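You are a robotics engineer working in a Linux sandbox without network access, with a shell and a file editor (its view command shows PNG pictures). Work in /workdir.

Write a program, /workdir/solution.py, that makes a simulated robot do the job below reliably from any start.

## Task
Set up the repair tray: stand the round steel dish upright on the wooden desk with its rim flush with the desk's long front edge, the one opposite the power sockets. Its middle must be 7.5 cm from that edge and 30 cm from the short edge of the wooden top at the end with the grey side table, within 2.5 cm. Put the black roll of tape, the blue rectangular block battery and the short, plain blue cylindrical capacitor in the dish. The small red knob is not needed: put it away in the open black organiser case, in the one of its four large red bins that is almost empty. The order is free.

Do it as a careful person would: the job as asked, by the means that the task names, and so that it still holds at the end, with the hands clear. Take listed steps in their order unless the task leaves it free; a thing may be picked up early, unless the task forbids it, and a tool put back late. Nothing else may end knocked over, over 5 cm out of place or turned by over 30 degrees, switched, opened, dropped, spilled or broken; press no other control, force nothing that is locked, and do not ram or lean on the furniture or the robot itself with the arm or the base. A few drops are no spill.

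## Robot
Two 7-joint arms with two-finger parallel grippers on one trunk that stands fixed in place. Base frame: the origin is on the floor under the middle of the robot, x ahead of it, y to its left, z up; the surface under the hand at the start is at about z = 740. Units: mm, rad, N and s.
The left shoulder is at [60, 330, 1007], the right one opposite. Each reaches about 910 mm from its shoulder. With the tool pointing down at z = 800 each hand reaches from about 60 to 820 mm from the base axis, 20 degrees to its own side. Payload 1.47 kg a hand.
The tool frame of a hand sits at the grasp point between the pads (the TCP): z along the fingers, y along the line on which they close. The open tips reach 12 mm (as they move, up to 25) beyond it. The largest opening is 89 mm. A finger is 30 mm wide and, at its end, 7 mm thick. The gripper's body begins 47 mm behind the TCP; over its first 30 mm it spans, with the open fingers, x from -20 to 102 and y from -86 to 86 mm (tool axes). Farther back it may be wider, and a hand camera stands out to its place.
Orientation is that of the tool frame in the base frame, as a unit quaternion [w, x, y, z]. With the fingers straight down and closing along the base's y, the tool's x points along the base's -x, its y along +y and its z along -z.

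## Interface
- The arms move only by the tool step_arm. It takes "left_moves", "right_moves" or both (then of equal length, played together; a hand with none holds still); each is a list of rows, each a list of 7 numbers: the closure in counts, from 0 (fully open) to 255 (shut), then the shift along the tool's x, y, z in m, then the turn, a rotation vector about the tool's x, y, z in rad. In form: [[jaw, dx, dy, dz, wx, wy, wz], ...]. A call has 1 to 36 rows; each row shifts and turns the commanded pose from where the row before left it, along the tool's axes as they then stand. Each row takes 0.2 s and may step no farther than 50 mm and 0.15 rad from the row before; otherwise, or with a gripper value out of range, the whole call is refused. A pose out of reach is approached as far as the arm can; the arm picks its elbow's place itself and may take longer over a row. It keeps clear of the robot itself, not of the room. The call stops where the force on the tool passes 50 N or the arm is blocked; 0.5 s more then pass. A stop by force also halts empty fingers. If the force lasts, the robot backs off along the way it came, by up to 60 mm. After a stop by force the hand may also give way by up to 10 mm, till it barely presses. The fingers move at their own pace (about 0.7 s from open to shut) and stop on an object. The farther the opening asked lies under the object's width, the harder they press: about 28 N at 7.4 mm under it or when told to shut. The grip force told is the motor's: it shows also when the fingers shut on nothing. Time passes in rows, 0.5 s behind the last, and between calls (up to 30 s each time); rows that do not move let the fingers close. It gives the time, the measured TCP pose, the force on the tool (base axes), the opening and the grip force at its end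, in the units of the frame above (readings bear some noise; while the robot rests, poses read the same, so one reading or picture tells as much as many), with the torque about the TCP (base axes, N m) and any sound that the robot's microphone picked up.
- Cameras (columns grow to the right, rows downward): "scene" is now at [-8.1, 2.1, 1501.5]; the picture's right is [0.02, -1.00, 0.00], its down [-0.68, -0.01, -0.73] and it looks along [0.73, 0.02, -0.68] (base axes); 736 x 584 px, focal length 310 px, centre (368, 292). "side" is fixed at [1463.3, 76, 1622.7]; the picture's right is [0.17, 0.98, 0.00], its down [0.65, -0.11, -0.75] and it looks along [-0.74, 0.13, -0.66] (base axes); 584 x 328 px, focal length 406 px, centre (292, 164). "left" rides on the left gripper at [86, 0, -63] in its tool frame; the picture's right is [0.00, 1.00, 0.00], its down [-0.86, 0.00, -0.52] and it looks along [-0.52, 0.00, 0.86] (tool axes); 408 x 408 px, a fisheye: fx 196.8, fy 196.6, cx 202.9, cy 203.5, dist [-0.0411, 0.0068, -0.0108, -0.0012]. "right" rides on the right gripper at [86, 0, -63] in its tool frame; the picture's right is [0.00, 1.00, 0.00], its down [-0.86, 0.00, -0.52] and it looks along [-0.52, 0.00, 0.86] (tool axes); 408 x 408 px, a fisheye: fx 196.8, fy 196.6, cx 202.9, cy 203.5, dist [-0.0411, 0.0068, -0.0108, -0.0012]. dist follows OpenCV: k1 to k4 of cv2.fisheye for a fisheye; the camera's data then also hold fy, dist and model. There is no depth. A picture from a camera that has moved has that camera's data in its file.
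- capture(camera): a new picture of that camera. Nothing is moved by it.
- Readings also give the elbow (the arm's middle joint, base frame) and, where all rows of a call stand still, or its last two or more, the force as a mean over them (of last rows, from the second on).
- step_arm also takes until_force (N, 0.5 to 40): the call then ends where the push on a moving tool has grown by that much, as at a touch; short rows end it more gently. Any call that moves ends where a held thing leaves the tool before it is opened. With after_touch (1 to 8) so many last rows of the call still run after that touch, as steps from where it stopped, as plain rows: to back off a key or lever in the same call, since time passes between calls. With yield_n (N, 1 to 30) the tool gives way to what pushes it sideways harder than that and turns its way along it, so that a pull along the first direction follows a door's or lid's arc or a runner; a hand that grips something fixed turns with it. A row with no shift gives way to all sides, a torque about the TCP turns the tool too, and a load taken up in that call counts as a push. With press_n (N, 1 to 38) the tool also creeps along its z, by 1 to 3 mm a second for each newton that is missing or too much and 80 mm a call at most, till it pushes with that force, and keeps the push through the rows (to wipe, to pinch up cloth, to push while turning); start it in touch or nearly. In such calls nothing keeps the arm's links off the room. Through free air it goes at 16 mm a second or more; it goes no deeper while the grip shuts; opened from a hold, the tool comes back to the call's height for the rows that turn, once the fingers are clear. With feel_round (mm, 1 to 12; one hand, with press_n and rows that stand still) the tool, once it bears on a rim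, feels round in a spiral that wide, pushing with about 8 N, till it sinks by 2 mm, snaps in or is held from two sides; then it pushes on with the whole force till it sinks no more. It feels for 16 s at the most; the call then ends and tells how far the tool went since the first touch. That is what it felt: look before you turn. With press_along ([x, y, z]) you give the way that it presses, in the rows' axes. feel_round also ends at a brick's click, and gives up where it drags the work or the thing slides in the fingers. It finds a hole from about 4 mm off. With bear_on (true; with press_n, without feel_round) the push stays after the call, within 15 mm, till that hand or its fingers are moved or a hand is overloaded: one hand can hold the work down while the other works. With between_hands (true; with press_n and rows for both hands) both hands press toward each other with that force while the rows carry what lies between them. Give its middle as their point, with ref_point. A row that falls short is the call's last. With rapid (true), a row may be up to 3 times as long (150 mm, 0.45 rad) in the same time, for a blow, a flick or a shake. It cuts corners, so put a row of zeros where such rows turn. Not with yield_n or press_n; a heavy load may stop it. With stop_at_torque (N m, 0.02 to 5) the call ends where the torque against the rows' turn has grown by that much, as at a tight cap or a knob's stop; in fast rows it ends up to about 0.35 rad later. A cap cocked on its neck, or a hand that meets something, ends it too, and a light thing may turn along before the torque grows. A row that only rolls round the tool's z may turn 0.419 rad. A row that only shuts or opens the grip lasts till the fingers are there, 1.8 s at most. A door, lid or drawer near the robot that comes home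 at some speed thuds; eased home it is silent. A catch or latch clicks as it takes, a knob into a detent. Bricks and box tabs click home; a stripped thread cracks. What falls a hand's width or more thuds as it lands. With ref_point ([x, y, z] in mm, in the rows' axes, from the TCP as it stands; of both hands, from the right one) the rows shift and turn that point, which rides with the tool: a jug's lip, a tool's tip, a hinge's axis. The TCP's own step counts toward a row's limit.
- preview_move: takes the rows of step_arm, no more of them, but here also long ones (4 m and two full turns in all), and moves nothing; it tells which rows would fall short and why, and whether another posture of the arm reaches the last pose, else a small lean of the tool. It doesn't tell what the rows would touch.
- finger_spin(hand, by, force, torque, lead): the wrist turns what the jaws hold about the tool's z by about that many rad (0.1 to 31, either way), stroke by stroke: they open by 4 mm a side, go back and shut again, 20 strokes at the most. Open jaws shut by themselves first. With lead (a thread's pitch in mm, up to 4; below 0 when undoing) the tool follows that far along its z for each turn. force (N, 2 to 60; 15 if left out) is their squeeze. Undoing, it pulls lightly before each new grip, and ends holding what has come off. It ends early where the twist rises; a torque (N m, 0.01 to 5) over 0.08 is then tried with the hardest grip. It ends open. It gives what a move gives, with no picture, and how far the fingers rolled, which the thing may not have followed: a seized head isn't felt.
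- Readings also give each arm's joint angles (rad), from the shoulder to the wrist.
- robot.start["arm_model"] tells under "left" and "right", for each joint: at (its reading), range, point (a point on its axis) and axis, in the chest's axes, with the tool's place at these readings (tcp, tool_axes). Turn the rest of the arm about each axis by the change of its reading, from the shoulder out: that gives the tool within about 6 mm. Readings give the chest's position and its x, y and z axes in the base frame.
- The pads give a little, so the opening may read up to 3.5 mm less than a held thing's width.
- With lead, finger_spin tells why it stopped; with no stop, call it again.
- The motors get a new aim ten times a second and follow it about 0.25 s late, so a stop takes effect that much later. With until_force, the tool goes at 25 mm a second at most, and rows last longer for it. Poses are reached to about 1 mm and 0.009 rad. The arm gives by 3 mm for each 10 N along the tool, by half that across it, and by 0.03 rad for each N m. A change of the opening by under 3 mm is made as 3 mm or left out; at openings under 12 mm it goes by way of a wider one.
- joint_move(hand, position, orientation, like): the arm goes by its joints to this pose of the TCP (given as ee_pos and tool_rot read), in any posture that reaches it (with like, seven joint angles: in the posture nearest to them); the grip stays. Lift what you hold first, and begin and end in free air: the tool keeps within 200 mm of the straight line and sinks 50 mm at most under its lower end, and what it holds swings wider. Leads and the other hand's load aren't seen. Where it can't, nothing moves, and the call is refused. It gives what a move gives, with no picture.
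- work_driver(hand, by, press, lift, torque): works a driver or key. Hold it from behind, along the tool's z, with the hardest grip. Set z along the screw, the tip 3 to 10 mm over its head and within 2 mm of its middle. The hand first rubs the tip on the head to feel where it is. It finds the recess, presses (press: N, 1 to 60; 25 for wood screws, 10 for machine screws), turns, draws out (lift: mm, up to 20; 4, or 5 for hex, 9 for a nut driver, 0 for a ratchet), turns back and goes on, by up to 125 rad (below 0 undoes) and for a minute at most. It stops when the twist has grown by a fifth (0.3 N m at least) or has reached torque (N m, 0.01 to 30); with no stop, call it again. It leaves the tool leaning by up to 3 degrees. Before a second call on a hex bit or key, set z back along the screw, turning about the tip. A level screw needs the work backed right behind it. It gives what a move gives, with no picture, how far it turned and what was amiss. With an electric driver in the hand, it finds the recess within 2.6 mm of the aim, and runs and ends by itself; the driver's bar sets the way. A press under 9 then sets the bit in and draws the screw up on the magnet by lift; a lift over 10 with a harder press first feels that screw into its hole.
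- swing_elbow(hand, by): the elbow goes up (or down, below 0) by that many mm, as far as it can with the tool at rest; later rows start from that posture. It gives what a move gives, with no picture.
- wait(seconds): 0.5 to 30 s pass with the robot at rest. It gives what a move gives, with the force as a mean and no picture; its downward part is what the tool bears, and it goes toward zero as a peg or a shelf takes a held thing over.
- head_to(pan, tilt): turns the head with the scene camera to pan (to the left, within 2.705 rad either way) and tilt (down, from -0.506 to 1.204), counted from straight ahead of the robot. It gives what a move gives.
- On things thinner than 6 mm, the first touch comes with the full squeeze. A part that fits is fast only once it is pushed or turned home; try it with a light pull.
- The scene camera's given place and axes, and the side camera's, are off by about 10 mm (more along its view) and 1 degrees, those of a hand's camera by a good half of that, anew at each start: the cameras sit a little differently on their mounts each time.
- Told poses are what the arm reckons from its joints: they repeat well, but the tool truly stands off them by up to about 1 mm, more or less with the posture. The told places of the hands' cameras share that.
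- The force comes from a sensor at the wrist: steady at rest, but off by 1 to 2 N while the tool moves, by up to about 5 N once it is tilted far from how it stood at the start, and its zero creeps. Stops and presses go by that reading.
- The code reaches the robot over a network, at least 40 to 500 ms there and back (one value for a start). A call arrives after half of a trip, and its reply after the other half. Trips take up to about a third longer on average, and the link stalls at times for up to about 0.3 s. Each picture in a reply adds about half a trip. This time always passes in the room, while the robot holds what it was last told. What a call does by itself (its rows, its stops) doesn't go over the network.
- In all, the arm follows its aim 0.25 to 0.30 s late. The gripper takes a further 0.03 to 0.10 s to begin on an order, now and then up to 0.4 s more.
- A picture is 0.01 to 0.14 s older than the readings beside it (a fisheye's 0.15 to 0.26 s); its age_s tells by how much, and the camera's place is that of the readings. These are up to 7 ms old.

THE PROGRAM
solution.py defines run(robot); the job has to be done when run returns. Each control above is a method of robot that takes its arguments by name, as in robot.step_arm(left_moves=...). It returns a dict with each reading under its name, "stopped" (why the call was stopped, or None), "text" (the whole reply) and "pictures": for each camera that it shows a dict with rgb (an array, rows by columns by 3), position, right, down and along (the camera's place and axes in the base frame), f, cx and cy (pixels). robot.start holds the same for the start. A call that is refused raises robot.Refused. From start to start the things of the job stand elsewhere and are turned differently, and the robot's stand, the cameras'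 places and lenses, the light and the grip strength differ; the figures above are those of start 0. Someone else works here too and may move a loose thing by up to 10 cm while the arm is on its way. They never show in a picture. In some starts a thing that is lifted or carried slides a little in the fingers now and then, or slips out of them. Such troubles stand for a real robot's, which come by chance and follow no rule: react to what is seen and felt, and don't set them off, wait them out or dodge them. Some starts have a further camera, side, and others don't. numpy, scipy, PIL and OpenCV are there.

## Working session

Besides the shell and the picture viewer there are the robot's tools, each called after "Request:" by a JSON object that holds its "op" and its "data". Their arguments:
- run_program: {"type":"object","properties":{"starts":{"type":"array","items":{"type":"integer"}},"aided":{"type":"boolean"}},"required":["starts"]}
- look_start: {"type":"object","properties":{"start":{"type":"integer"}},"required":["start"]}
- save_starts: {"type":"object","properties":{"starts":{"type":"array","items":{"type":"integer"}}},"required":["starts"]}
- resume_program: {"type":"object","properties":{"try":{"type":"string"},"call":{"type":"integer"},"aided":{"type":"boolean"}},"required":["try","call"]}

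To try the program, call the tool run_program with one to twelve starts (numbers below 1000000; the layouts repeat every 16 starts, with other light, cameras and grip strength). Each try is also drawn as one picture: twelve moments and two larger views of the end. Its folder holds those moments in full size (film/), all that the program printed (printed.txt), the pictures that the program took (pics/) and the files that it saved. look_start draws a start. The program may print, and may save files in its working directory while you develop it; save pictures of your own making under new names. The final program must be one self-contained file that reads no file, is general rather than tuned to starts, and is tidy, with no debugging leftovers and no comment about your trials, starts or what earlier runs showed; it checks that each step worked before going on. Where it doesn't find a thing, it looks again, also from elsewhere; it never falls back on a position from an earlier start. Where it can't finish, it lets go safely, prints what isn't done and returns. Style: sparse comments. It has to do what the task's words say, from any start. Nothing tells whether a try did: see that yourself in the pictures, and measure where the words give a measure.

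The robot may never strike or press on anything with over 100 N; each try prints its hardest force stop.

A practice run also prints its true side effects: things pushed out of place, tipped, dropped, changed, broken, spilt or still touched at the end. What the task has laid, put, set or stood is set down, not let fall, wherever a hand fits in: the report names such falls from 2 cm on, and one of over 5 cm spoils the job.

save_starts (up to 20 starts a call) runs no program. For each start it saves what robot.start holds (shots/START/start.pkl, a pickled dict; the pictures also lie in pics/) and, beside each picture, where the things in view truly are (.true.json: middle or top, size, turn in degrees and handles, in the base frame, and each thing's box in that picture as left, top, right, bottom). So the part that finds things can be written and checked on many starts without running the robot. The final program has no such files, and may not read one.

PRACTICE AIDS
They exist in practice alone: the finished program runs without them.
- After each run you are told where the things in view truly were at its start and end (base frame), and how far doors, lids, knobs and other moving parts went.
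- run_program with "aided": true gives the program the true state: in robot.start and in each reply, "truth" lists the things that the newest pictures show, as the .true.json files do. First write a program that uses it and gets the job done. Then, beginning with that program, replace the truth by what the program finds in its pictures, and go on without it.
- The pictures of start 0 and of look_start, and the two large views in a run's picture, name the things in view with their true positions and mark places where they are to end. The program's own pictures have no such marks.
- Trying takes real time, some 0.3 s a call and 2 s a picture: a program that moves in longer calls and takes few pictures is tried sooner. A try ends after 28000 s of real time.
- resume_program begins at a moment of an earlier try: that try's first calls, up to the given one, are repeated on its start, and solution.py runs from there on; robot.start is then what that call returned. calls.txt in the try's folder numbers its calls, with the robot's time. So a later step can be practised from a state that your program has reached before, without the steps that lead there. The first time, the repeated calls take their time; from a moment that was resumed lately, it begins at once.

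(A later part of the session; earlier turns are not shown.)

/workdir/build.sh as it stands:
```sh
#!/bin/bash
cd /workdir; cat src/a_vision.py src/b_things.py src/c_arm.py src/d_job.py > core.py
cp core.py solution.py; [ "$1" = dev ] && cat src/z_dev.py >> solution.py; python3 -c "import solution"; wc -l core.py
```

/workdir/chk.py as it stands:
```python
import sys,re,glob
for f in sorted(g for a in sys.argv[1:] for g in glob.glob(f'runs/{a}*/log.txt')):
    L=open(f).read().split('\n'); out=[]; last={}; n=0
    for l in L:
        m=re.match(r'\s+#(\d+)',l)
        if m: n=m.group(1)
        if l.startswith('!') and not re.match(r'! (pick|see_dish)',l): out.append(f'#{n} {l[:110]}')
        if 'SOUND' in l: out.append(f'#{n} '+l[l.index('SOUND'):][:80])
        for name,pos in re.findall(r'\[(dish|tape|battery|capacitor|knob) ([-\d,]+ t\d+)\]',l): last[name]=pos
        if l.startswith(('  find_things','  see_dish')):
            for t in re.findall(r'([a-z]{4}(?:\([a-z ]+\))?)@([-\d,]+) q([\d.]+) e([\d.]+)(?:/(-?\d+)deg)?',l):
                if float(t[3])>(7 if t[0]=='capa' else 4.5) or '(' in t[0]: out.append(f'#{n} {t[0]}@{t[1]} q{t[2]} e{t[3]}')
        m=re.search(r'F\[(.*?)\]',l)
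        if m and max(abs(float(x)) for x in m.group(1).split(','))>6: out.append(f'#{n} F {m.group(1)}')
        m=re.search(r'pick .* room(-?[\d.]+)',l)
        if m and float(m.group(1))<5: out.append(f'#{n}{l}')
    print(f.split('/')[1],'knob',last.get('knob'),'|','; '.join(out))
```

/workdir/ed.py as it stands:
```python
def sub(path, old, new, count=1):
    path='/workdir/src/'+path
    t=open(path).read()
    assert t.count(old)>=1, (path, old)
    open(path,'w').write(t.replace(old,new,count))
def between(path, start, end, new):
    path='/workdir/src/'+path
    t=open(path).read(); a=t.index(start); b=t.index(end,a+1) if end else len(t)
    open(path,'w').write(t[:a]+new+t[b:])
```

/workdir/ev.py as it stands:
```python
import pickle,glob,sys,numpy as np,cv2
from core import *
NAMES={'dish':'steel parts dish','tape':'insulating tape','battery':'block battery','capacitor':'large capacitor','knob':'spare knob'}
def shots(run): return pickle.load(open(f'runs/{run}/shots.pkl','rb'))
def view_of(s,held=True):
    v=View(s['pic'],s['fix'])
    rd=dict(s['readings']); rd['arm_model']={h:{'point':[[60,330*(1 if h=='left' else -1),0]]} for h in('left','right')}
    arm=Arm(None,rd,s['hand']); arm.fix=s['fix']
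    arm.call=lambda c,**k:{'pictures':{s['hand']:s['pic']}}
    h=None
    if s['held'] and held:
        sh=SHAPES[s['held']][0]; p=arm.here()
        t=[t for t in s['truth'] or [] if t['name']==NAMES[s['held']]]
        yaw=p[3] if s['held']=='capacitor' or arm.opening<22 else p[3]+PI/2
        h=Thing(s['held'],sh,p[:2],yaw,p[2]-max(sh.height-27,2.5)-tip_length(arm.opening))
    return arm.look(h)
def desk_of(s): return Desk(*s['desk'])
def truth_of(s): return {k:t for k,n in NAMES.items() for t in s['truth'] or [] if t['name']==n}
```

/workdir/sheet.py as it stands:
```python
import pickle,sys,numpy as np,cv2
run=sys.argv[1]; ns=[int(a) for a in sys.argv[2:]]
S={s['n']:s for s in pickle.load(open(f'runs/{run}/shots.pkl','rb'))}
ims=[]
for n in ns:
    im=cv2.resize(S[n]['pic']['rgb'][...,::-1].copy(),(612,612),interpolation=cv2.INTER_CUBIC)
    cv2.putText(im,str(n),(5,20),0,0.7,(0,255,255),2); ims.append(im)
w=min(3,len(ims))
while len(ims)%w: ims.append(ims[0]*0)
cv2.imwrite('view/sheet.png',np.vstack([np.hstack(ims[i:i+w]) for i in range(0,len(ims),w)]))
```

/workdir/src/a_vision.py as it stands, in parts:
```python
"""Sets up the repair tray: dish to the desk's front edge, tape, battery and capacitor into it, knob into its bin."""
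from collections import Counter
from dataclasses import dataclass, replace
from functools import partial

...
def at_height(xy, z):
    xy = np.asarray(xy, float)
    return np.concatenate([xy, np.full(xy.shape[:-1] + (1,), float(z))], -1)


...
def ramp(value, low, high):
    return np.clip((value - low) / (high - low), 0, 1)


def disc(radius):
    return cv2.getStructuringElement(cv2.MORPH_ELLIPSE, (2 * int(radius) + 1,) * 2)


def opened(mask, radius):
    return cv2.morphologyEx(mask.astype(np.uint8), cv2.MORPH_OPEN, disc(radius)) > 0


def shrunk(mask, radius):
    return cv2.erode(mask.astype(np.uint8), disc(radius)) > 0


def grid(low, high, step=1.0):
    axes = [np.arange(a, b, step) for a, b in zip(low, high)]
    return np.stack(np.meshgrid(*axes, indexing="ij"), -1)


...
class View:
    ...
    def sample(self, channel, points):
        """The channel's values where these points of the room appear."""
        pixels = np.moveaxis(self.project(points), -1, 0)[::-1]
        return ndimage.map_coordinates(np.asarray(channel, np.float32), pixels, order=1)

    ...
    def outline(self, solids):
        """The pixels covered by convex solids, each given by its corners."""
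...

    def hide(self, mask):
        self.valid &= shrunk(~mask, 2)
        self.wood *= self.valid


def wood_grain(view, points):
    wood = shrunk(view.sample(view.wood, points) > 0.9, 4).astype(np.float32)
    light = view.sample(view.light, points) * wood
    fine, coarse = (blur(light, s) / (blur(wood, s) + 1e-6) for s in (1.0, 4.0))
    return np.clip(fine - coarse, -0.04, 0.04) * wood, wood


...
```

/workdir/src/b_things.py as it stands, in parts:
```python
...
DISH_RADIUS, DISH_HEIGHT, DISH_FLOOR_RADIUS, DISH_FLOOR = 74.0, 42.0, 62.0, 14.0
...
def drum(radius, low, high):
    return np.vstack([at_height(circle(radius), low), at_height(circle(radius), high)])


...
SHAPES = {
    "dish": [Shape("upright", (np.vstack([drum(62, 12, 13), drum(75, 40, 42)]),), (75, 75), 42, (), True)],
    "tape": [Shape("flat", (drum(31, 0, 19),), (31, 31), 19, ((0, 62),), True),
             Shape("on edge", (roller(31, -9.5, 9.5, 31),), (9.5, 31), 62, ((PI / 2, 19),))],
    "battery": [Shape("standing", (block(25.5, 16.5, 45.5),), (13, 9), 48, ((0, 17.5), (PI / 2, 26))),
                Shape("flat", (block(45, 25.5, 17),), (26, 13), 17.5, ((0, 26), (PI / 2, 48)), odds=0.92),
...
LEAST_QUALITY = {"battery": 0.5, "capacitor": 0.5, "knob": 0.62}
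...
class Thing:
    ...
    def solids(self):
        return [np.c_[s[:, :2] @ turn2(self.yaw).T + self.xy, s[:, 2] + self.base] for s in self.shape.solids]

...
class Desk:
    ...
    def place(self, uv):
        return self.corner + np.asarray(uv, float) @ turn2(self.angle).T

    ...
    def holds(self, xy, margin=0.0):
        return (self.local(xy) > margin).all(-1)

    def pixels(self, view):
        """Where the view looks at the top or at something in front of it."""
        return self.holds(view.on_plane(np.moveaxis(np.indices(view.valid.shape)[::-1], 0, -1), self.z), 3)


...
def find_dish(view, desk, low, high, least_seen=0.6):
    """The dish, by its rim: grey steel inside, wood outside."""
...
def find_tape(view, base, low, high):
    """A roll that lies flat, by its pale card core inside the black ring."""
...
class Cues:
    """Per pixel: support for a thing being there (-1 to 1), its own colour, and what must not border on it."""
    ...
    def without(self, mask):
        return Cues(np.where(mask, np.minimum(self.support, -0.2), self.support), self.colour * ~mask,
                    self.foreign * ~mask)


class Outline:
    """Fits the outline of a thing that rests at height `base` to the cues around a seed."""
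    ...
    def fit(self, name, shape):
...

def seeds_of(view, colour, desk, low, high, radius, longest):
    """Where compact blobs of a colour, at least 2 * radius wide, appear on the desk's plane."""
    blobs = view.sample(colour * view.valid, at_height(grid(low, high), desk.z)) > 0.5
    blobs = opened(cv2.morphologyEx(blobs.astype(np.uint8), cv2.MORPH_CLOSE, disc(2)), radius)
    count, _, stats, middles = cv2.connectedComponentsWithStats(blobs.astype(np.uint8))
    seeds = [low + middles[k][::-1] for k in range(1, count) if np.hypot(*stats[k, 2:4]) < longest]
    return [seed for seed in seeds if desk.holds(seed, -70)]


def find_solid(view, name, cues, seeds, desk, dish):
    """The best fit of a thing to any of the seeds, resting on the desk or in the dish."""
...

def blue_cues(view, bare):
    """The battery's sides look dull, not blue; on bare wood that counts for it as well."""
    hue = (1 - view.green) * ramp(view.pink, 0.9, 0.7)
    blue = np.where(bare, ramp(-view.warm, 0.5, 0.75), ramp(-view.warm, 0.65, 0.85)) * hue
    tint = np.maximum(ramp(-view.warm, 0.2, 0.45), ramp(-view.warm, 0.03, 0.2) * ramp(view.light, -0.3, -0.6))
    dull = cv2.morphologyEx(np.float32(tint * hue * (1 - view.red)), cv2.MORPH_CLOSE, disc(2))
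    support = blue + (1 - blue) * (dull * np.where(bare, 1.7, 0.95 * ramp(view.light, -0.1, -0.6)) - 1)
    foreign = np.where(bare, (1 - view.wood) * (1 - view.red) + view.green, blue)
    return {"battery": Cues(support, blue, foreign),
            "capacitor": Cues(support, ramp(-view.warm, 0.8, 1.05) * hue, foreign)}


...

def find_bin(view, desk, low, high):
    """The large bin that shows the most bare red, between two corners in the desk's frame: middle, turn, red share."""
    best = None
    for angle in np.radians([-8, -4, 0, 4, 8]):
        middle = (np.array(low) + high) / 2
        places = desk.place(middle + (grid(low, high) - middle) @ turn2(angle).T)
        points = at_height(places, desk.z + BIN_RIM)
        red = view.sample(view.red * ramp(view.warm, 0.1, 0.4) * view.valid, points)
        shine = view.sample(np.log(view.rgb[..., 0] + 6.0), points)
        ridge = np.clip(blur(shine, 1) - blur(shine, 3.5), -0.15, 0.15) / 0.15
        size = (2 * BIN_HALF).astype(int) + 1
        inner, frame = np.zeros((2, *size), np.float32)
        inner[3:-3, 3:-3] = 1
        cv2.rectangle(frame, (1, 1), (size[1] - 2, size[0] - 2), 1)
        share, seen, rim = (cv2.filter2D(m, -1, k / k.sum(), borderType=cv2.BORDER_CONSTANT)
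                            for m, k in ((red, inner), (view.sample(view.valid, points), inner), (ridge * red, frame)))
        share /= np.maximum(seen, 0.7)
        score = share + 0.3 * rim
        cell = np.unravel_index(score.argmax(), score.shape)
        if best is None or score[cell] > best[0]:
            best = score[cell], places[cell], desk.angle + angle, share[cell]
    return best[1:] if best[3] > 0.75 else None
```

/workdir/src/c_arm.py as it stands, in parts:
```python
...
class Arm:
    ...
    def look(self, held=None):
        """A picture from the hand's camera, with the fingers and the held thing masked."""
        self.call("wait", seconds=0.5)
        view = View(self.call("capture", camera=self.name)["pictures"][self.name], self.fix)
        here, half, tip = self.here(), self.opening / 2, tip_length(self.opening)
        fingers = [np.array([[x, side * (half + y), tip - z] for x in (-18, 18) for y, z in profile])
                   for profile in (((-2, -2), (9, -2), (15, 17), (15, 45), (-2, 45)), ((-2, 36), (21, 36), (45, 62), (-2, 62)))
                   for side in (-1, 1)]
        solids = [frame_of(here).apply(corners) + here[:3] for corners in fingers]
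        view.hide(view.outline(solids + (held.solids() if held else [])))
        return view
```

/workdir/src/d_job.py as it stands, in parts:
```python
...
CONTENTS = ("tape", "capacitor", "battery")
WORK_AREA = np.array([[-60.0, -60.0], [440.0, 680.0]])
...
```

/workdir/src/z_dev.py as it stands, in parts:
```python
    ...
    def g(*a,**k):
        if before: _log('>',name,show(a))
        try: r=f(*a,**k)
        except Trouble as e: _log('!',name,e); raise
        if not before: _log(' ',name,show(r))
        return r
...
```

Request:
{"op": "run_program", "data": {"starts": [9,10,11,12,13,14,15], "aided": true}}

```text
start 9: the program ran to its end; ended at 237 s after 124 calls; force stops 0; side effects: none; picture: runs/009_start9/film.png
truly, at the start (base frame, mm): steel parts dish middle [410.0, 300.0, 761.0], turned -90.0 degrees; electronics desk top [500.0, 570.0, 740.0], turned -90.0 degrees; insulating tape middle [308.0, 113.0, 749.0], turned -3.0 degrees; parts dish top [410.0, 300.0, 754.0], turned -90.0 degrees; block battery middle [330.0, -29.0, 764.0], turned -84.0 degrees; large capacitor middle [397.0, 58.0, 748.0], turned -158.0 degrees; spare knob middle [570.0, -87.0, 748.0], turned -60.0 degrees; front corner bin top [640.0, -311.0, 744.0], turned -90.0 degrees; red probe middle [528.0, 285.0, 745.0], turned -90.0 degrees; green rechargeable cell middle [546.0, 400.0, 748.0], turned -90.0 degrees; push switch bin middle [620.0, -177.0, 765.0], turned -90.0 degrees; black probe middle [570.0, 285.0, 745.0], turned -90.0 degrees; orange rechargeable cell middle [561.0, 400.0, 748.0], turned -90.0 degrees; blue rechargeable cell middle [576.0, 400.0, 748.0], turned -90.0 degrees; cell tray middle [570.0, 400.0, 744.0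], turned -90.0 degrees; purple rechargeable cell middle [591.0, 400.0, 748.0], turned -90.0 degrees
truly, at the end (base frame, mm): steel parts dish middle [326.0, 203.0, 761.0], turned -90.0 degrees; electronics desk top [500.0, 570.0, 740.0], turned -90.0 degrees; insulating tape middle [345.0, 189.0, 763.0], turned 2.0 degrees; parts dish top [326.0, 203.0, 754.0], turned -90.0 degrees; block battery middle [325.0, 240.0, 778.0], turned -78.0 degrees; large capacitor middle [288.0, 200.0, 762.0], turned 167.0 degrees; spare knob middle [632.0, -309.0, 753.0], turned -84.0 degrees; front corner bin top [640.0, -311.0, 744.0], turned -90.0 degrees; soldering iron middle [556.0, 636.0, 780.0], turned -90.0 degrees; iron stand middle [555.0, 622.0, 763.0], turned -90.0 degrees; green rechargeable cell middle [546.0, 400.0, 748.0], turned -90.0 degrees; orange rechargeable cell middle [561.0, 400.0, 748.0], turned -90.0 degrees; blue rechargeable cell middle [576.0, 400.0, 748.0], turned -90.0 degrees; cell tray middle [570.0, 400.0, 744.0], turned -90.0 degrees; blinker kit board middle [620.0, 465.0, 746.0], turned -90.0 degrees; purple rechargeable cell middle [591.0, 400.0, 748.0], turned -90.0 degrees
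truly, parts that move: meter dial turns from 0 (shut) to 270 (open) degrees: 0 at the start, 0 to 0 on the way, 0 at the end; front case latch turns from 0 (shut) to 178 (open) degrees: 178 at the start, 178 to 178 on the way, 178 at the end; switch plunger slides from 0 (shut) to 2 (open) mm: -0 at the start, -0 to -0 on the way, -0 at the end
Done; the dish is 3 mm from its place.

start 10: the program ran to its end; ended at 228 s after 126 calls; force stops 0; side effects: none; picture: runs/009_start10/film.png
truly, at the start (base frame, mm): steel parts dish middle [460.0, 250.0, 761.0], turned -90.0 degrees; electronics desk top [550.0, 520.0, 740.0], turned -90.0 degrees; insulating tape middle [451.0, 99.0, 749.0], turned -121.0 degrees; parts dish top [460.0, 250.0, 754.0], turned -90.0 degrees; block battery middle [339.0, -22.0, 764.0], turned -72.0 degrees; large capacitor middle [529.0, -34.0, 748.0], turned -145.0 degrees; spare knob middle [391.0, -28.0, 748.0], turned 67.0 degrees; front corner bin top [690.0, -361.0, 744.0], turned -90.0 degrees; green rechargeable cell middle [596.0, 350.0, 748.0], turned -90.0 degrees; orange rechargeable cell middle [611.0, 350.0, 748.0], turned -90.0 degrees; blue rechargeable cell middle [626.0, 350.0, 748.0], turned -90.0 degrees; purple rechargeable cell middle [641.0, 350.0, 748.0], turned -90.0 degrees; cell tray middle [620.0, 350.0, 744.0], turned -90.0 degrees; red probe middle [578.0, 235.0, 745.0], turned -90.0 degrees; blinker kit board middle [670.0, 415.0, 746.0], turned -90.0 degrees; black probe middle [620.0, 235.0, 745.0], turned -90.0 degrees
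truly, at the end (base frame, mm): steel parts dish middle [375.0, 153.0, 761.0], turned -91.0 degrees; electronics desk top [550.0, 520.0, 740.0], turned -90.0 degrees; insulating tape middle [391.0, 136.0, 763.0], turned -124.0 degrees; parts dish top [375.0, 153.0, 754.0], turned -91.0 degrees; block battery middle [389.0, 186.0, 778.0], turned -84.0 degrees; large capacitor middle [337.0, 163.0, 762.0], turned 151.0 degrees; spare knob middle [682.0, -359.0, 753.0], turned 47.0 degrees; front corner bin top [690.0, -361.0, 744.0], turned -90.0 degrees; soldering iron middle [606.0, 586.0, 780.0], turned -90.0 degrees; iron stand middle [605.0, 572.0, 763.0], turned -90.0 degrees; green rechargeable cell middle [596.0, 350.0, 748.0], turned -90.0 degrees; orange rechargeable cell middle [611.0, 350.0, 748.0], turned -90.0 degrees; tin of brass wool middle [690.0, 565.0, 755.0], turned -90.0 degrees; blue rechargeable cell middle [626.0, 350.0, 748.0], turned -90.0 degrees; cell tray middle [620.0, 350.0, 744.0], turned -90.0 degrees; blinker kit board middle [670.0, 415.0, 746.0], turned -90.0 degrees
truly, parts that move: meter dial turns from 0 (shut) to 270 (open) degrees: 0 at the start, 0 to 0 on the way, 0 at the end; front case latch turns from 0 (shut) to 178 (open) degrees: 178 at the start, 178 to 178 on the way, 178 at the end; switch plunger slides from 0 (shut) to 2 (open) mm: -0 at the start, -0 to -0 on the way, -0 at the end
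Done; the dish is 2 mm from its place.

start 11: the program ran to its end; ended at 229 s after 125 calls; force stops 0; side effects: none; picture: runs/009_start11/film.png
truly, at the start (base frame, mm): steel parts dish middle [460.0, 350.0, 761.0], turned -90.0 degrees; electronics desk top [550.0, 620.0, 740.0], turned -90.0 degrees; insulating tape middle [419.0, 162.0, 749.0], turned -51.0 degrees; parts dish top [460.0, 350.0, 754.0], turned -90.0 degrees; block battery middle [458.0, 34.0, 764.0], turned 171.0 degrees; large capacitor middle [329.0, 128.0, 748.0], turned -132.0 degrees; spare knob middle [448.0, 71.0, 748.0], turned -54.0 degrees; front corner bin top [690.0, -261.0, 744.0], turned -90.0 degrees; red probe middle [578.0, 335.0, 745.0], turned -90.0 degrees; push switch bin middle [670.0, -127.0, 765.0], turned -90.0 degrees; black probe middle [620.0, 335.0, 745.0], turned -90.0 degrees; front case latch middle [717.0, -93.0, 765.0], turned to 178.0 degrees (shut 0.0, open 178.0); brass potentiometer bin middle [710.0, -127.0, 765.0], turned -90.0 degrees; green rechargeable cell middle [596.0, 450.0, 748.0], turned -90.0 degrees; display bin middle [710.0, -181.0, 765.0], turned -90.0 degrees; orange rechargeable cell middle [611.0, 450.0, 748.0], turned -90.0 degrees
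truly, at the end (base frame, mm): steel parts dish middle [377.0, 251.0, 761.0], turned -88.0 degrees; electronics desk top [550.0, 620.0, 740.0], turned -90.0 degrees; insulating tape middle [362.0, 259.0, 763.0], turned -49.0 degrees; parts dish top [377.0, 251.0, 754.0], turned -88.0 degrees; block battery middle [391.0, 217.0, 778.0], turned 131.0 degrees; large capacitor middle [410.0, 258.0, 762.0], turned -176.0 degrees; spare knob middle [681.0, -260.0, 753.0], turned -149.0 degrees; front corner bin top [690.0, -261.0, 744.0], turned -90.0 degrees; green rechargeable cell middle [596.0, 450.0, 748.0], turned -90.0 degrees; soldering iron middle [606.0, 686.0, 780.0], turned -90.0 degrees; orange rechargeable cell middle [611.0, 450.0, 748.0], turned -90.0 degrees; iron stand middle [605.0, 672.0, 763.0], turned -90.0 degrees; blue rechargeable cell middle [626.0, 450.0, 748.0], turned -90.0 degrees; cell tray middle [620.0, 450.0, 744.0], turned -90.0 degrees; purple rechargeable cell middle [641.0, 450.0, 748.0], turned -90.0 degrees; blinker kit board middle [670.0, 515.0, 746.0], turned -90.0 degrees
truly, parts that move: front case latch turns from 0 (shut) to 178 (open) degrees: 178 at the start, 178 to 178 on the way, 178 at the end; meter dial turns from 0 (shut) to 270 (open) degrees: 0 at the start, 0 to 0 on the way, 0 at the end; switch plunger slides from 0 (shut) to 2 (open) mm: -0 at the start, -0 to -0 on the way, -0 at the end
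Done; the dish is 4 mm from its place.

start 12: the program ran to its end; ended at 215 s after 126 calls; force stops 0; side effects: none; picture: runs/009_start12/film.png
truly, at the start (base frame, mm): steel parts dish middle [410.0, 250.0, 761.0], turned -90.0 degrees; electronics desk top [500.0, 520.0, 740.0], turned -90.0 degrees; insulating tape middle [344.0, 70.0, 749.0], turned -6.0 degrees; parts dish top [410.0, 250.0, 754.0], turned -90.0 degrees; block battery middle [294.0, -84.0, 764.0], turned 105.0 degrees; large capacitor middle [285.0, -18.0, 748.0], turned -43.0 degrees; spare knob middle [543.0, -39.0, 748.0], turned 137.0 degrees; front corner bin top [640.0, -361.0, 744.0], turned -90.0 degrees; push switch bin middle [620.0, -227.0, 765.0], turned -90.0 degrees; front case latch middle [667.0, -193.0, 765.0], turned to 178.0 degrees (shut 0.0, open 178.0); brass potentiometer bin middle [660.0, -227.0, 765.0], turned -90.0 degrees; red test lead middle [540.0, 56.0, 746.0]; new carbon filter middle [665.0, -82.0, 745.0], turned -90.0 degrees; display bin middle [660.0, -281.0, 765.0], turned -90.0 degrees; driver board bin middle [700.0, -227.0, 765.0], turned -90.0 degrees; meter dial middle [660.0, 55.0, 778.0], turned to 0.0 degrees (shut 0.0, open 270.0)
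truly, at the end (base frame, mm): steel parts dish middle [326.0, 153.0, 761.0], turned -89.0 degrees; electronics desk top [500.0, 520.0, 740.0], turned -90.0 degrees; insulating tape middle [343.0, 139.0, 763.0], turned -7.0 degrees; parts dish top [326.0, 153.0, 754.0], turned -89.0 degrees; block battery middle [292.0, 142.0, 778.0], turned -174.0 degrees; large capacitor middle [312.0, 189.0, 762.0], turned -60.0 degrees; spare knob middle [629.0, -360.0, 753.0], turned 48.0 degrees; front corner bin top [640.0, -361.0, 744.0], turned -90.0 degrees; soldering iron middle [556.0, 586.0, 780.0], turned -90.0 degrees; iron stand middle [555.0, 572.0, 763.0], turned -90.0 degrees; green rechargeable cell middle [546.0, 350.0, 748.0], turned -90.0 degrees; tin of brass wool middle [640.0, 565.0, 755.0], turned -90.0 degrees; orange rechargeable cell middle [561.0, 350.0, 748.0], turned -90.0 degrees; blue rechargeable cell middle [576.0, 350.0, 748.0], turned -90.0 degrees; blinker kit board middle [620.0, 415.0, 746.0], turned -90.0 degrees; cell tray middle [570.0, 350.0, 744.0], turned -90.0 degrees
truly, parts that move: front case latch turns from 0 (shut) to 178 (open) degrees: 178 at the start, 178 to 178 on the way, 178 at the end; meter dial turns from 0 (shut) to 270 (open) degrees: 0 at the start, 0 to 0 on the way, 0 at the end; switch plunger slides from 0 (shut) to 2 (open) mm: -0 at the start, -0 to -0 on the way, -0 at the end
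Done; the dish is 4 mm from its place.

start 13: the program ran to its end; ended at 213 s after 124 calls; force stops 0; side effects: none; picture: runs/009_start13/film.png
truly, at the start (base frame, mm): steel parts dish middle [410.0, 250.0, 761.0], turned -90.0 degrees; electronics desk top [500.0, 520.0, 740.0], turned -90.0 degrees; insulating tape middle [359.0, 64.0, 749.0], turned 25.0 degrees; parts dish top [410.0, 250.0, 754.0], turned -90.0 degrees; block battery middle [357.0, -131.0, 764.0], turned -107.0 degrees; large capacitor middle [479.0, 87.0, 748.0], turned -60.0 degrees; spare knob middle [294.0, -14.0, 748.0], turned -73.0 degrees; front corner bin top [640.0, -361.0, 744.0], turned -90.0 degrees; push switch bin middle [620.0, -227.0, 765.0], turned -90.0 degrees; red test lead middle [540.0, 56.0, 746.0]; front case latch middle [667.0, -193.0, 765.0], turned to 178.0 degrees (shut 0.0, open 178.0); brass potentiometer bin middle [660.0, -227.0, 765.0], turned -90.0 degrees; new carbon filter middle [665.0, -82.0, 745.0], turned -90.0 degrees; meter dial middle [660.0, 55.0, 778.0], turned to 0.0 degrees (shut 0.0, open 270.0); display bin middle [660.0, -281.0, 765.0], turned -90.0 degrees; driver board bin middle [700.0, -227.0, 765.0], turned -90.0 degrees
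truly, at the end (base frame, mm): steel parts dish middle [324.0, 150.0, 761.0], turned -90.0 degrees; electronics desk top [500.0, 520.0, 740.0], turned -90.0 degrees; insulating tape middle [317.0, 168.0, 763.0], turned 36.0 degrees; parts dish top [324.0, 150.0, 754.0], turned -90.0 degrees; block battery middle [295.0, 126.0, 778.0], turned -116.0 degrees; large capacitor middle [342.0, 116.0, 762.0], turned -68.0 degrees; spare knob middle [629.0, -360.0, 753.0], turned -121.0 degrees; front corner bin top [640.0, -361.0, 744.0], turned -90.0 degrees; soldering iron middle [556.0, 586.0, 780.0], turned -90.0 degrees; iron stand middle [555.0, 572.0, 763.0], turned -90.0 degrees; green rechargeable cell middle [546.0, 350.0, 748.0], turned -90.0 degrees; tin of brass wool middle [640.0, 565.0, 755.0], turned -90.0 degrees; orange rechargeable cell middle [561.0, 350.0, 748.0], turned -90.0 degrees; blue rechargeable cell middle [576.0, 350.0, 748.0], turned -90.0 degrees; blinker kit board middle [620.0, 415.0, 746.0], turned -90.0 degrees; cell tray middle [570.0, 350.0, 744.0], turned -90.0 degrees
truly, parts that move: front case latch turns from 0 (shut) to 178 (open) degrees: 178 at the start, 178 to 178 on the way, 178 at the end; meter dial turns from 0 (shut) to 270 (open) degrees: 0 at the start, 0 to 0 on the way, 0 at the end; switch plunger slides from 0 (shut) to 2 (open) mm: -0 at the start, -0 to -0 on the way, -0 at the end
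Done; the dish is 2 mm from its place.

start 14: the program ran to its end; ended at 234 s after 124 calls; force stops 0; side effects: none; picture: runs/009_start14/film.png
truly, at the start (base frame, mm): steel parts dish middle [410.0, 300.0, 761.0], turned -90.0 degrees; electronics desk top [500.0, 570.0, 740.0], turned -90.0 degrees; insulating tape middle [288.0, 136.0, 749.0], turned 15.0 degrees; parts dish top [410.0, 300.0, 754.0], turned -90.0 degrees; block battery middle [443.0, 43.0, 764.0], turned 131.0 degrees; large capacitor middle [319.0, 66.0, 748.0], turned -8.0 degrees; spare knob middle [417.0, 100.0, 748.0], turned -24.0 degrees; front corner bin top [640.0, -311.0, 744.0], turned -90.0 degrees; green rechargeable cell middle [546.0, 400.0, 748.0], turned -90.0 degrees; orange rechargeable cell middle [561.0, 400.0, 748.0], turned -90.0 degrees; blue rechargeable cell middle [576.0, 400.0, 748.0], turned -90.0 degrees; red probe middle [528.0, 285.0, 745.0], turned -90.0 degrees; cell tray middle [570.0, 400.0, 744.0], turned -90.0 degrees; purple rechargeable cell middle [591.0, 400.0, 748.0], turned -90.0 degrees; black probe middle [570.0, 285.0, 745.0], turned -90.0 degrees; push switch bin middle [620.0, -177.0, 765.0], turned -90.0 degrees
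truly, at the end (base frame, mm): steel parts dish middle [326.0, 203.0, 761.0], turned -90.0 degrees; electronics desk top [500.0, 570.0, 740.0], turned -90.0 degrees; insulating tape middle [342.0, 189.0, 763.0], turned 18.0 degrees; parts dish top [326.0, 203.0, 754.0], turned -90.0 degrees; block battery middle [294.0, 184.0, 778.0], turned 178.0 degrees; large capacitor middle [302.0, 232.0, 762.0], turned -38.0 degrees; spare knob middle [630.0, -309.0, 753.0], turned -106.0 degrees; front corner bin top [640.0, -311.0, 744.0], turned -90.0 degrees; soldering iron middle [556.0, 636.0, 780.0], turned -90.0 degrees; iron stand middle [555.0, 622.0, 763.0], turned -90.0 degrees; green rechargeable cell middle [546.0, 400.0, 748.0], turned -90.0 degrees; orange rechargeable cell middle [561.0, 400.0, 748.0], turned -90.0 degrees; blue rechargeable cell middle [576.0, 400.0, 748.0], turned -90.0 degrees; cell tray middle [570.0, 400.0, 744.0], turned -90.0 degrees; blinker kit board middle [620.0, 465.0, 746.0], turned -90.0 degrees; purple rechargeable cell middle [591.0, 400.0, 748.0], turned -90.0 degrees
truly, parts that move: meter dial turns from 0 (shut) to 270 (open) degrees: 0 at the start, 0 to 0 on the way, 0 at the end; front case latch turns from 0 (shut) to 178 (open) degrees: 178 at the start, 178 to 178 on the way, 178 at the end; switch plunger slides from 0 (shut) to 2 (open) mm: -0 at the start, -0 to -0 on the way, -0 at the end
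Done; the dish is 3 mm from its place.

start 15: the program ran to its end; ended at 242 s after 144 calls; force stops 0; side effects: none; picture: runs/009_start15/film.png
truly, at the start (base frame, mm): steel parts dish middle [460.0, 300.0, 761.0], turned -90.0 degrees; electronics desk top [550.0, 570.0, 740.0], turned -90.0 degrees; insulating tape middle [465.0, 97.0, 749.0], turned 101.0 degrees; parts dish top [460.0, 300.0, 754.0], turned -90.0 degrees; block battery middle [623.0, -7.0, 764.0], turned 172.0 degrees; large capacitor middle [458.0, 6.0, 748.0], turned 146.0 degrees; spare knob middle [385.0, -25.0, 748.0], turned 148.0 degrees; front corner bin top [690.0, -311.0, 744.0], turned -90.0 degrees; red probe middle [578.0, 285.0, 745.0], turned -90.0 degrees; push switch bin middle [670.0, -177.0, 765.0], turned -90.0 degrees; red test lead middle [590.0, 106.0, 746.0]; front case latch middle [717.0, -143.0, 765.0], turned to 178.0 degrees (shut 0.0, open 178.0); black probe middle [620.0, 285.0, 745.0], turned -90.0 degrees; brass potentiometer bin middle [710.0, -177.0, 765.0], turned -90.0 degrees; green rechargeable cell middle [596.0, 400.0, 748.0], turned -90.0 degrees; new carbon filter middle [715.0, -32.0, 745.0], turned -90.0 degrees
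truly, at the end (base frame, mm): steel parts dish middle [377.0, 203.0, 761.0], turned -88.0 degrees; electronics desk top [550.0, 570.0, 740.0], turned -90.0 degrees; insulating tape middle [396.0, 188.0, 763.0], turned 97.0 degrees; parts dish top [377.0, 203.0, 754.0], turned -88.0 degrees; block battery middle [369.0, 242.0, 778.0], turned 104.0 degrees; large capacitor middle [330.0, 201.0, 762.0], turned 171.0 degrees; spare knob middle [679.0, -310.0, 753.0], turned 105.0 degrees; front corner bin top [690.0, -311.0, 744.0], turned -90.0 degrees; soldering iron middle [606.0, 636.0, 780.0], turned -90.0 degrees; iron stand middle [605.0, 622.0, 763.0], turned -90.0 degrees; green rechargeable cell middle [596.0, 400.0, 748.0], turned -90.0 degrees; orange rechargeable cell middle [611.0, 400.0, 748.0], turned -90.0 degrees; blue rechargeable cell middle [626.0, 400.0, 748.0], turned -90.0 degrees; cell tray middle [620.0, 400.0, 744.0], turned -90.0 degrees; purple rechargeable cell middle [641.0, 400.0, 748.0], turned -90.0 degrees; blinker kit board middle [670.0, 465.0, 746.0], turned -90.0 degrees
truly, parts that move: front case latch turns from 0 (shut) to 178 (open) degrees: 178 at the start, 178 to 178 on the way, 178 at the end; meter dial turns from 0 (shut) to 270 (open) degrees: 0 at the start, 0 to 0 on the way, 0 at the end; switch plunger slides from 0 (shut) to 2 (open) mm: -0 at the start, -0 to -0 on the way, -0 at the end
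Done; the dish is 3 mm from its place.
```

```bash
cd /workdir && python chk.py 009; grep -v 'pic$' runs/009_start15/log.txt | tail -42 | cut -c1-190; python sheet.py 008_start3 75 91 129
```

```text
009_start10 knob 682,-359,753 t1 | #31 batt@334,-21,740 q0.88 e5.6; #50 batt@334,-20,740 q0.87 e5.7; #103 batt@335,-21,740 q0.88 e4.7; #125 batt(flat)@324,172,754 q0.74 e66.3
009_start11 knob 681,-260,753 t0 | #121 batt@396,213,754 q0.82 e6.2; #124 batt(on edge)@394,204,754 q0.75 e12.9
009_start12 knob 629,-360,753 t1 | #122 batt(on edge)@321,226,740 q0.77 e88.5; #125 batt(flat)@275,132,754 q0.86 e19.9
009_start13 knob 629,-360,754 t0 | #123 batt(flat)@281,116,755 q0.93 e17.5
009_start14 knob 630,-309,753 t0 | #123 batt(flat)@281,173,754 q0.87 e17.0
009_start15 knob 679,-310,753 t0 | #121 capa@315,195,755 q0.71 e14.0; #124 batt@328,206,755 q0.90 e363.9; #140 capa(standing)@362,242,755 q0.72 e47.1; #140 batt(on edge)@368,278,741 q0.74 e35.6; #143 batt@328,206,755 q0.85 e54.4
009_start9 knob 633,-309,753 t0 | #104 batt@290,204,754 q0.76 e236.5; #123 batt(flat)@274,205,754 q0.76 e61.5
  find_things dish@378,202,741 q0.92 e1.4 | tape@396,188,755 q0.89 e0.4 | batt@623,-7,741 q0.92 e0.0/-6deg | capa@460,11,741 q0.91 e1.1/-0deg
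  #103 174.3s l 311,202,878 y-0.00 o88.8 F[-0.2, 0.2, 0.4] 
  find_things dish@377,204,741 q0.89 e0.8 | tape@395,188,755 q0.84 e1.4
> put_in_dish ['capacitor']
  #106 180.1s l 461,12,812 y-2.17 o88.8 F[-0.4, -0.6, 0.1] 
  find_things capa@461,12,741 q0.96 e1.1/1deg
  #109 182.8s l 461,11,814 y-2.15 o44.0 F[-0.3, -0.3, 0.2] 
  #110 185.2s l 462,13,768 y-2.15 o44.0 F[-0.3, -0.4, 0.3] 
  #111 186.8s l 462,13,768 y-2.15 o16.0 F[-0.4, -0.4, 0.5] 
  pick left capacitor w16 o44 room50.0
  plan_in_dish ('-38,4', np.float64(-1.72))
  #112 189.9s l 338,207,823 y-1.72 o16.0 F[-0.2, -0.4, 0.4]  [capacitor 338,199,803 t1]
  see_dish ('0,0', 'dish@377,204,741 q0.95 e0.9')
  #115 192.0s l 339,207,823 y-1.72 o16.0 F[-0.2, -0.2, 0.4] 
  #116 194.8s l 338,209,784 y-1.73 o16.0 F[-0.2, -0.3, 0.0]  [capacitor 338,201,764 t1]
  #117 196.2s l 338,208,784 y-1.73 o24.8 F[0.1, -0.6, 0.3]  [capacitor 334,200,762 t20]
  #118 197.6s l 339,208,857 y-1.72 o24.8 F[-0.2, -0.3, 0.2]  [capacitor 330,201,762 t45]
> survey []
  #119 200.8s l 465,71,968 y-0.00 o88.8 F[-0.2, -0.4, 0.4] 
  find_things dish@379,203,741 q0.94 e1.8 | tape@395,188,755 q0.87 e0.6 | batt@623,-7,741 q0.92 e0.2/-6deg | capa@315,195,755 q0.71 e14.0/-55deg
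  #122 204.7s l 312,202,878 y0.00 o88.8 F[-0.3, -0.4, 0.7] 
  find_things dish@377,204,741 q0.90 e0.8 | tape@395,188,755 q0.84 e1.5 | batt@328,206,755 q0.90 e363.9/-82deg
> put_in_dish ['battery']
  #125 209.8s l 623,-6,828 y-0.23 o88.3 F[0.0, -0.5, 0.3] 
  find_things batt@624,-7,741 q0.95 e0.8/-2deg
  #128 213.1s l 623,-6,826 y-0.17 o46.1 F[-0.2, -0.4, 0.4] 
  #129 215.3s l 624,-7,787 y-0.17 o46.1 F[-0.4, -0.5, 0.8] 
  #130 216.9s l 624,-7,788 y-0.17 o17.6 F[-0.1, -0.5, 0.9] 
  pick left battery w17.5 o45.5 room18.9
  plan_in_dish ('-10,37', np.float64(-1.33))
  #131 221.1s l 367,241,842 y-1.33 o17.6 F[-0.3, -0.3, -0.1]  [battery 367,242,820 t1]
  see_dish ('2,0', 'dish@378,204,741 q0.99 e1.7')
  #134 223.2s l 369,242,841 y-1.33 o17.6 F[-0.1, -0.5, 0.1]  [battery 369,243,819 t0]
  #135 225.8s l 369,240,802 y-1.33 o17.6 F[-0.1, -0.5, 0.0]  [battery 369,242,779 t1]
  #136 227.3s l 369,240,803 y-1.33 o26.5 F[-0.1, -0.1, 0.4] 
  #137 228.5s l 369,241,856 y-1.34 o26.5 F[-0.1, -0.2, 0.3] 
> survey []
  #138 231.1s l 464,70,969 y0.00 o88.8 F[0.1, 0.1, 0.2] 
  find_things dish@377,202,741 q0.97 e1.4 | tape@395,188,755 q0.87 e0.9 | capa(standing)@362,242,755 q0.72 e47.1 | batt(on edge)@368,278,741 q0.74 e35.6/81deg
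  #141 235.9s l 311,202,878 y0.00 o88.8 F[-0.1, -0.1, 0.2] 
  find_things dish@377,204,741 q0.94 e0.8 | tape@395,189,755 q0.82 e1.5 | batt@328,206,755 q0.85 e54.4/-18deg
  #144 241.5s l 350,550,999 y0.04 o88.8 F[0.4, -0.7, 0.0] 
```

View /workdir/view/sheet.png

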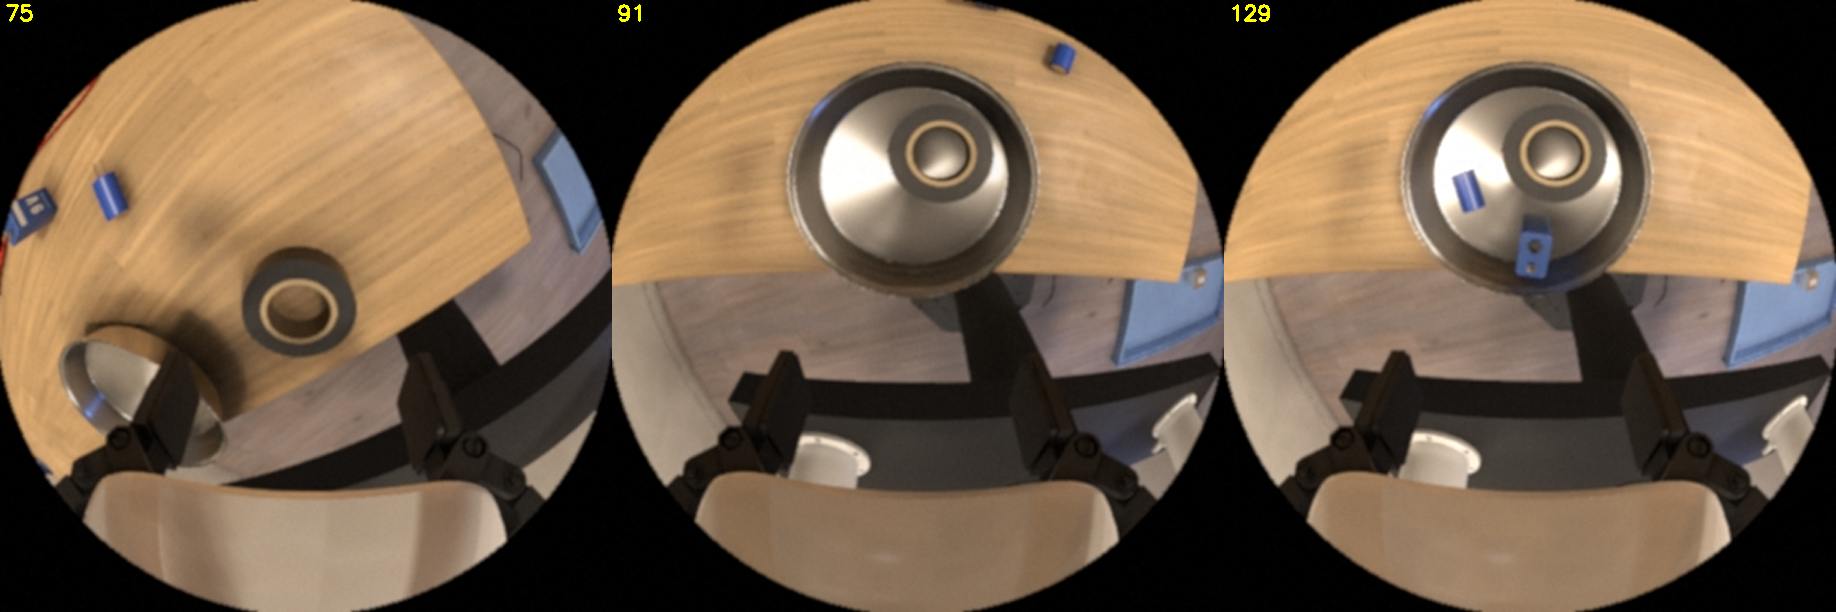

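```bash
cd /workdir && python chk.py 007 | cut -c1-600; git init -q 2>/dev/null; cp -r src /tmp/src_v1; python - <<'EOF'
from ed import *
sub('a_vision.py','from collections import Counter\n','from collections import Counter\nfrom copy import copy\n')
between('a_vision.py','    def hide(self, mask):','def wood_grain','''    def without(self, solids):
        """The same view, with what these solids cover counted as unseen."""
        view = copy(self)
        view.valid = self.valid & shrunk(~self.outline(solids), 2)
        view.wood = self.wood * view.valid
        return view


''')
sub('c_arm.py','''        view.hide(view.outline(solids + (held.solids() if held else [])))
        return view
''','''        return view.without(solids + (held.solids() if held else []))
''')
between('b_things.py','def seeds_of','def blue_cues','''def find_solid(view, name, cues, base, low, high, allowed):
    """The best allowed fit of a thing, resting at height `base`, to any compact blob of its colour."""
    radius, longest = (5, 70) if name == "knob" else (3, 130)
    blobs = view.sample(cues.colour * view.valid, at_height(grid(low, high), base)) > 0.5
    blobs = opened(cv2.morphologyEx(blobs.astype(np.uint8), cv2.MORPH_CLOSE, disc(2)), radius)
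    _, _, stats, middles = cv2.connectedComponentsWithStats(blobs.astype(np.uint8))
    outlines = [Outline(view, cues, low + middle[::-1], base)
                for middle, box in zip(middles[1:], stats[1:]) if np.hypot(*box[2:4]) < longest]
    fits = [outline.fit(name, shape) for outline in outlines for shape in SHAPES[name]]
    return max((thing for thing in fits if thing.quality > LEAST_QUALITY[name] and allowed(thing)),
               key=lambda thing: thing.score, default=None)


''')
between('b_things.py','def blue_cues','def find_bin','''def cues_of(view, bare):
    """Cues for the small things. The battery's sides look dull, not blue; on bare wood that counts for it as well."""
    hue = (1 - view.green) * ramp(view.pink, 0.9, 0.7)
    blue = np.where(bare, ramp(-view.warm, 0.5, 0.75), ramp(-view.warm, 0.65, 0.85)) * hue
    tint = np.maximum(ramp(-view.warm, 0.2, 0.45), ramp(-view.warm, 0.03, 0.2) * ramp(view.light, -0.3, -0.6))
    dull = cv2.morphologyEx(np.float32(tint * hue * (1 - view.red)), cv2.MORPH_CLOSE, disc(2))
    support = blue + (1 - blue) * (dull * np.where(bare, 1.7, 0.95 * ramp(view.light, -0.1, -0.6)) - 1)
    foreign = np.where(bare, (1 - view.wood) * (1 - view.red) + view.green, blue)
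    return {"battery": Cues(support, blue, foreign),
            "capacitor": Cues(support, ramp(-view.warm, 0.8, 1.05) * hue, foreign),
            "knob": Cues(2 * view.red - 1, view.red, np.where(bare, 1 - view.wood, view.red) + view.green)}


def solids_of(things):
    return [solid for thing in things if thing for solid in thing.solids()]


def dish_space(dish):
    """The dish with the room that its contents may take."""
    return dish.solids() + [drum(55, 40, 64) + [*dish.xy, dish.base]] if dish else []


def find_on_desk(view, desk, low, high, known_dish=None):
    """The things of the job that stand on the desk between two corners, as far as the view shows them."""
    dish = find_dish(view, desk, low, high)
    view = view.without(dish_space(dish or known_dish))
    tape = find_tape(view, desk.z, low, high)
    bare = desk.pixels(view) & shrunk(~view.outline(solids_of([tape])), 2)
    cues = cues_of(view, bare)

    def find(name, beside=None):
        left = cues[name].without(~shrunk(~view.outline(solids_of([beside])), 2) | ~desk.pixels(view, -50))
        return find_solid(view, name, left, desk.z, low, high, lambda thing: desk.holds(thing.xy, -5))

    battery, capacitor = find("battery"), find("capacitor")
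    blues = max([battery, find("capacitor", battery)], [capacitor, find("battery", capacitor)],
                key=lambda pair: sum(thing.score for thing in pair if thing))
    return {thing.name: thing for thing in (dish, tape, *blues, find("knob")) if thing}


def find_in_dish(view, dish, name, others, near=None):
    """A thing in the dish, beside the others that are known to be there, and close to a place if one is given."""
    floor = dish.base + DISH_FLOOR
    if name == "tape":
        return find_tape(view, floor, dish.xy - 50, dish.xy + 50)

    def allowed(thing):
        reach = np.linalg.norm(np.vstack(thing.solids())[:, :2] - dish.xy, axis=1).max()
        return reach < DISH_FLOOR_RADIUS + 7 and (near is None or np.linalg.norm(thing.xy - near) < 25)

    elsewhere = ~view.outline(dish_space(dish)) | ~shrunk(~view.outline(solids_of(others)), 2)
    return find_solid(view, name, cues_of(view, False)[name].without(elsewhere), floor, dish.xy - 100, dish.xy + 100, allowed)


''')
sub('b_things.py','def pixels(self, view):','def pixels(self, view, margin=3.0):')
sub('b_things.py','self.z), 3)\n','self.z), margin)\n')
EOF
cat > t_all.py <<'EOF'
from ev import *
from multiprocessing import Pool
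def err(t,g):
    d=t.xy-g['centre'][:2]
    if t.name=='capacitor': return max(0,np.linalg.norm(d)-6)
    return np.linalg.norm(d)
def one(run):
    out=[];T={};st=Counter()
    for s in shots(run):
        T.update(truth_of(s))
        if not s['fix'].any() or not s['truth'] or s['held'] or 'locate_bin' in s['who'] or 'dish' not in T: continue
        v=view_of(s);d=desk_of(s)
        dish=Thing('dish',SHAPES['dish'][0],np.array(T['dish']['centre'][:2]),0,d.z)
        ind={k for k,t in T.items() if k!='dish' and np.linalg.norm(t['centre'][:2]-dish.xy)<62}
        f=find_on_desk(v,d,d.place(WORK_AREA[0]),d.place(WORK_AREA[1]),dish)
        for k,t in f.items():
            e=err(t,T[k]) if k in T else -1
            st['n']+=1
            if e>5 or t.shape is not SHAPES[k][0]: out.append(f"#{s['n']} {k[:4]}({t.shape.label}) q{t.quality:.2f} e{e:.0f} d{np.linalg.norm(v.place[:2]-t.xy):.0f}")
        if 'inspect_dish' in s['who']:
            got=[]
            for k in CONTENTS:
                if k in ind:
                    t=find_in_dish(v,dish,k,got,np.array(T[k]['centre'][:2])); st['in']+=1
                    if t is None: out.append(f"#{s['n']} IN {k} missed"); continue
                    got.append(t)
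                    if err(t,T[k])>5 or t.shape is not SHAPES[k][0]: out.append(f"#{s['n']} IN {k[:4]}({t.shape.label}) q{t.quality:.2f} e{err(t,T[k]):.0f}")
            for k in (*CONTENTS,'knob'):
                if k not in ind:
                    t=find_in_dish(v,dish,k,got)
                    if t: out.append(f"#{s['n']} IN FALSE {k} q{t.quality:.2f}")
    return f"{run} {dict(st)} "+'; '.join(out)
if __name__=='__main__':
    runs=sorted(f.split('/')[1] for a in sys.argv[1:] for f in glob.glob(f'runs/{a}*/shots.pkl'))
    for r in Pool(2).imap(one,runs): print(r,flush=True)
EOF
rm -rf .git; ./build.sh dev; export OMP_NUM_THREADS=1; time python t_all.py 007 008 009
```

```text
007_start0 knob 730,-258,753 t0 | #59 knob(skirt down)@627,345,740 q0.51 e612.8; #118 batt(on edge)@409,294,754 q0.78 e157.0; #118 capa@391,137,740 q0.52 e145.7; #140 batt(on edge)@415,326,740 q0.68 e96.2; #143 batt(flat)@374,222,754 q0.91 e19.8
007_start1 knob 730,-261,753 t0 | #118 ! put_in_dish the dish is not where it was; #127 knob(lying)@626,343,740 q0.51 e612.6; #155 ! put_in_dish there is no room to grip the capacitor; #165 ! put_in_dish there is no room to grip the capacitor; #175 ! put_in_dish there is no room to grip the capacitor; #185 ! put_in_dish there is no room to grip the capacitor; #195 ! put_in_dish there is no room to grip the capacitor
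007_start2 knob 633,-259,753 t2 | #37 ! stow_knob the fingers missed the knob (opening 0.0 mm); #125 batt(flat)@381,255,754 q0.75 e16.4; #132  pick left capacitor w16 o30 room3.5
1240 core.py
007_start0 {'n': 42, 'in': 7} #84 dish(upright) q0.75 e8 d136; #143 IN batt(standing) q0.76 e10
007_start1 {'n': 78, 'in': 15} #97 dish(upright) q0.86 e8 d133; #100 dish(upright) q0.83 e14 d140
007_start2 {'n': 43, 'in': 8} #52 dish(upright) q0.67 e12 d136
008_start3 {'n': 37, 'in': 6} #75 batt(flat) q0.91 e16 d202; #91 capa(standing) q0.74 e1 d135; #129 IN batt(standing) q0.84 e11
008_start4 {'n': 34, 'in': 7} #126 IN battery missed
008_start5 {'n': 33, 'in': 7} #106 IN batt(standing) q0.89 e11; #125 IN batt(standing) q0.86 e11
008_start6 {'n': 36, 'in': 6} 
008_start7 {'n': 34, 'in': 7} #125 IN batt(standing) q0.59 e13
008_start8 {'n': 34, 'in': 6} #70 batt(on edge) q0.83 e14 d156; #124 IN battery missed
009_start10 {'n': 34, 'in': 7} #31 batt(standing) q0.88 e6 d221; #50 batt(standing) q0.87 e6 d220; #125 IN battery missed
009_start11 {'n': 35, 'in': 7} #69 batt(standing) q0.52 e168 d271; #72 capa(lying) q0.74 e10 d340
009_start12 {'n': 36, 'in': 7} #73 batt(standing) q0.67 e52 d458; #73 capa(lying) q0.72 e116 d546; #125 IN batt(standing) q0.80 e12
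009_start13 {'n': 30, 'in': 7} #123 IN batt(standing) q0.81 e10
009_start14 {'n': 35, 'in': 7} #123 IN batt(standing) q0.86 e11
009_start15 {'n': 36, 'in': 7} #124 IN FALSE battery q0.65; #143 IN battery missed
009_start9 {'n': 36, 'in': 7} #71 batt(flat) q0.75 e22 d451; #123 IN battery missedTraceback (most recent call last):
  File "<string>", line 1, in <module>
    import solution
  File "/workdir/solution.py", line 1283, in <module>
    _wrap(None,'find_things',lambda r:' | '.join(_err(t) for t in r.values()))
    ~~~~~^^^^^^^^^^^^^^^^^^^^^^^^^^^^^^^^^^^^^^^^^^^^^^^^^^^^^^^^^^^^^^^^^^^^^
  File "/workdir/solution.py", line 1275, in _wrap
    f=getattr(owner,name) if owner else globals()[name]
                                        ~~~~~~~~~^^^^^^
KeyError: 'find_things'

real	1m44.544s
user	3m13.259s
sys	0m8.059s
```

```bash
cd /workdir && cat > crop.py <<'EOF'
from ev import *
ims=[]
for a in sys.argv[1:]:
    run,n=a.split(':'); s={s['n']:s for s in shots(run)}[int(n)]
    im=s['pic']['rgb'][25:215,105:295,::-1].copy()
    im=cv2.resize(im,None,fx=2.4,fy=2.4,interpolation=cv2.INTER_CUBIC); cv2.putText(im,a,(5,20),0,0.6,(0,255,255),2); ims.append(im)
w=min(4,len(ims))
while len(ims)%w: ims.append(ims[0]*0)
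cv2.imwrite('view/sheet.png',np.vstack([np.hstack(ims[i:i+w]) for i in range(0,len(ims),w)]))
EOF
python crop.py 008_start4:126 008_start5:125 008_start7:125 008_start8:124 009_start10:125 009_start15:124 009_start15:143 009_start9:123
```

```text
(no output)
```

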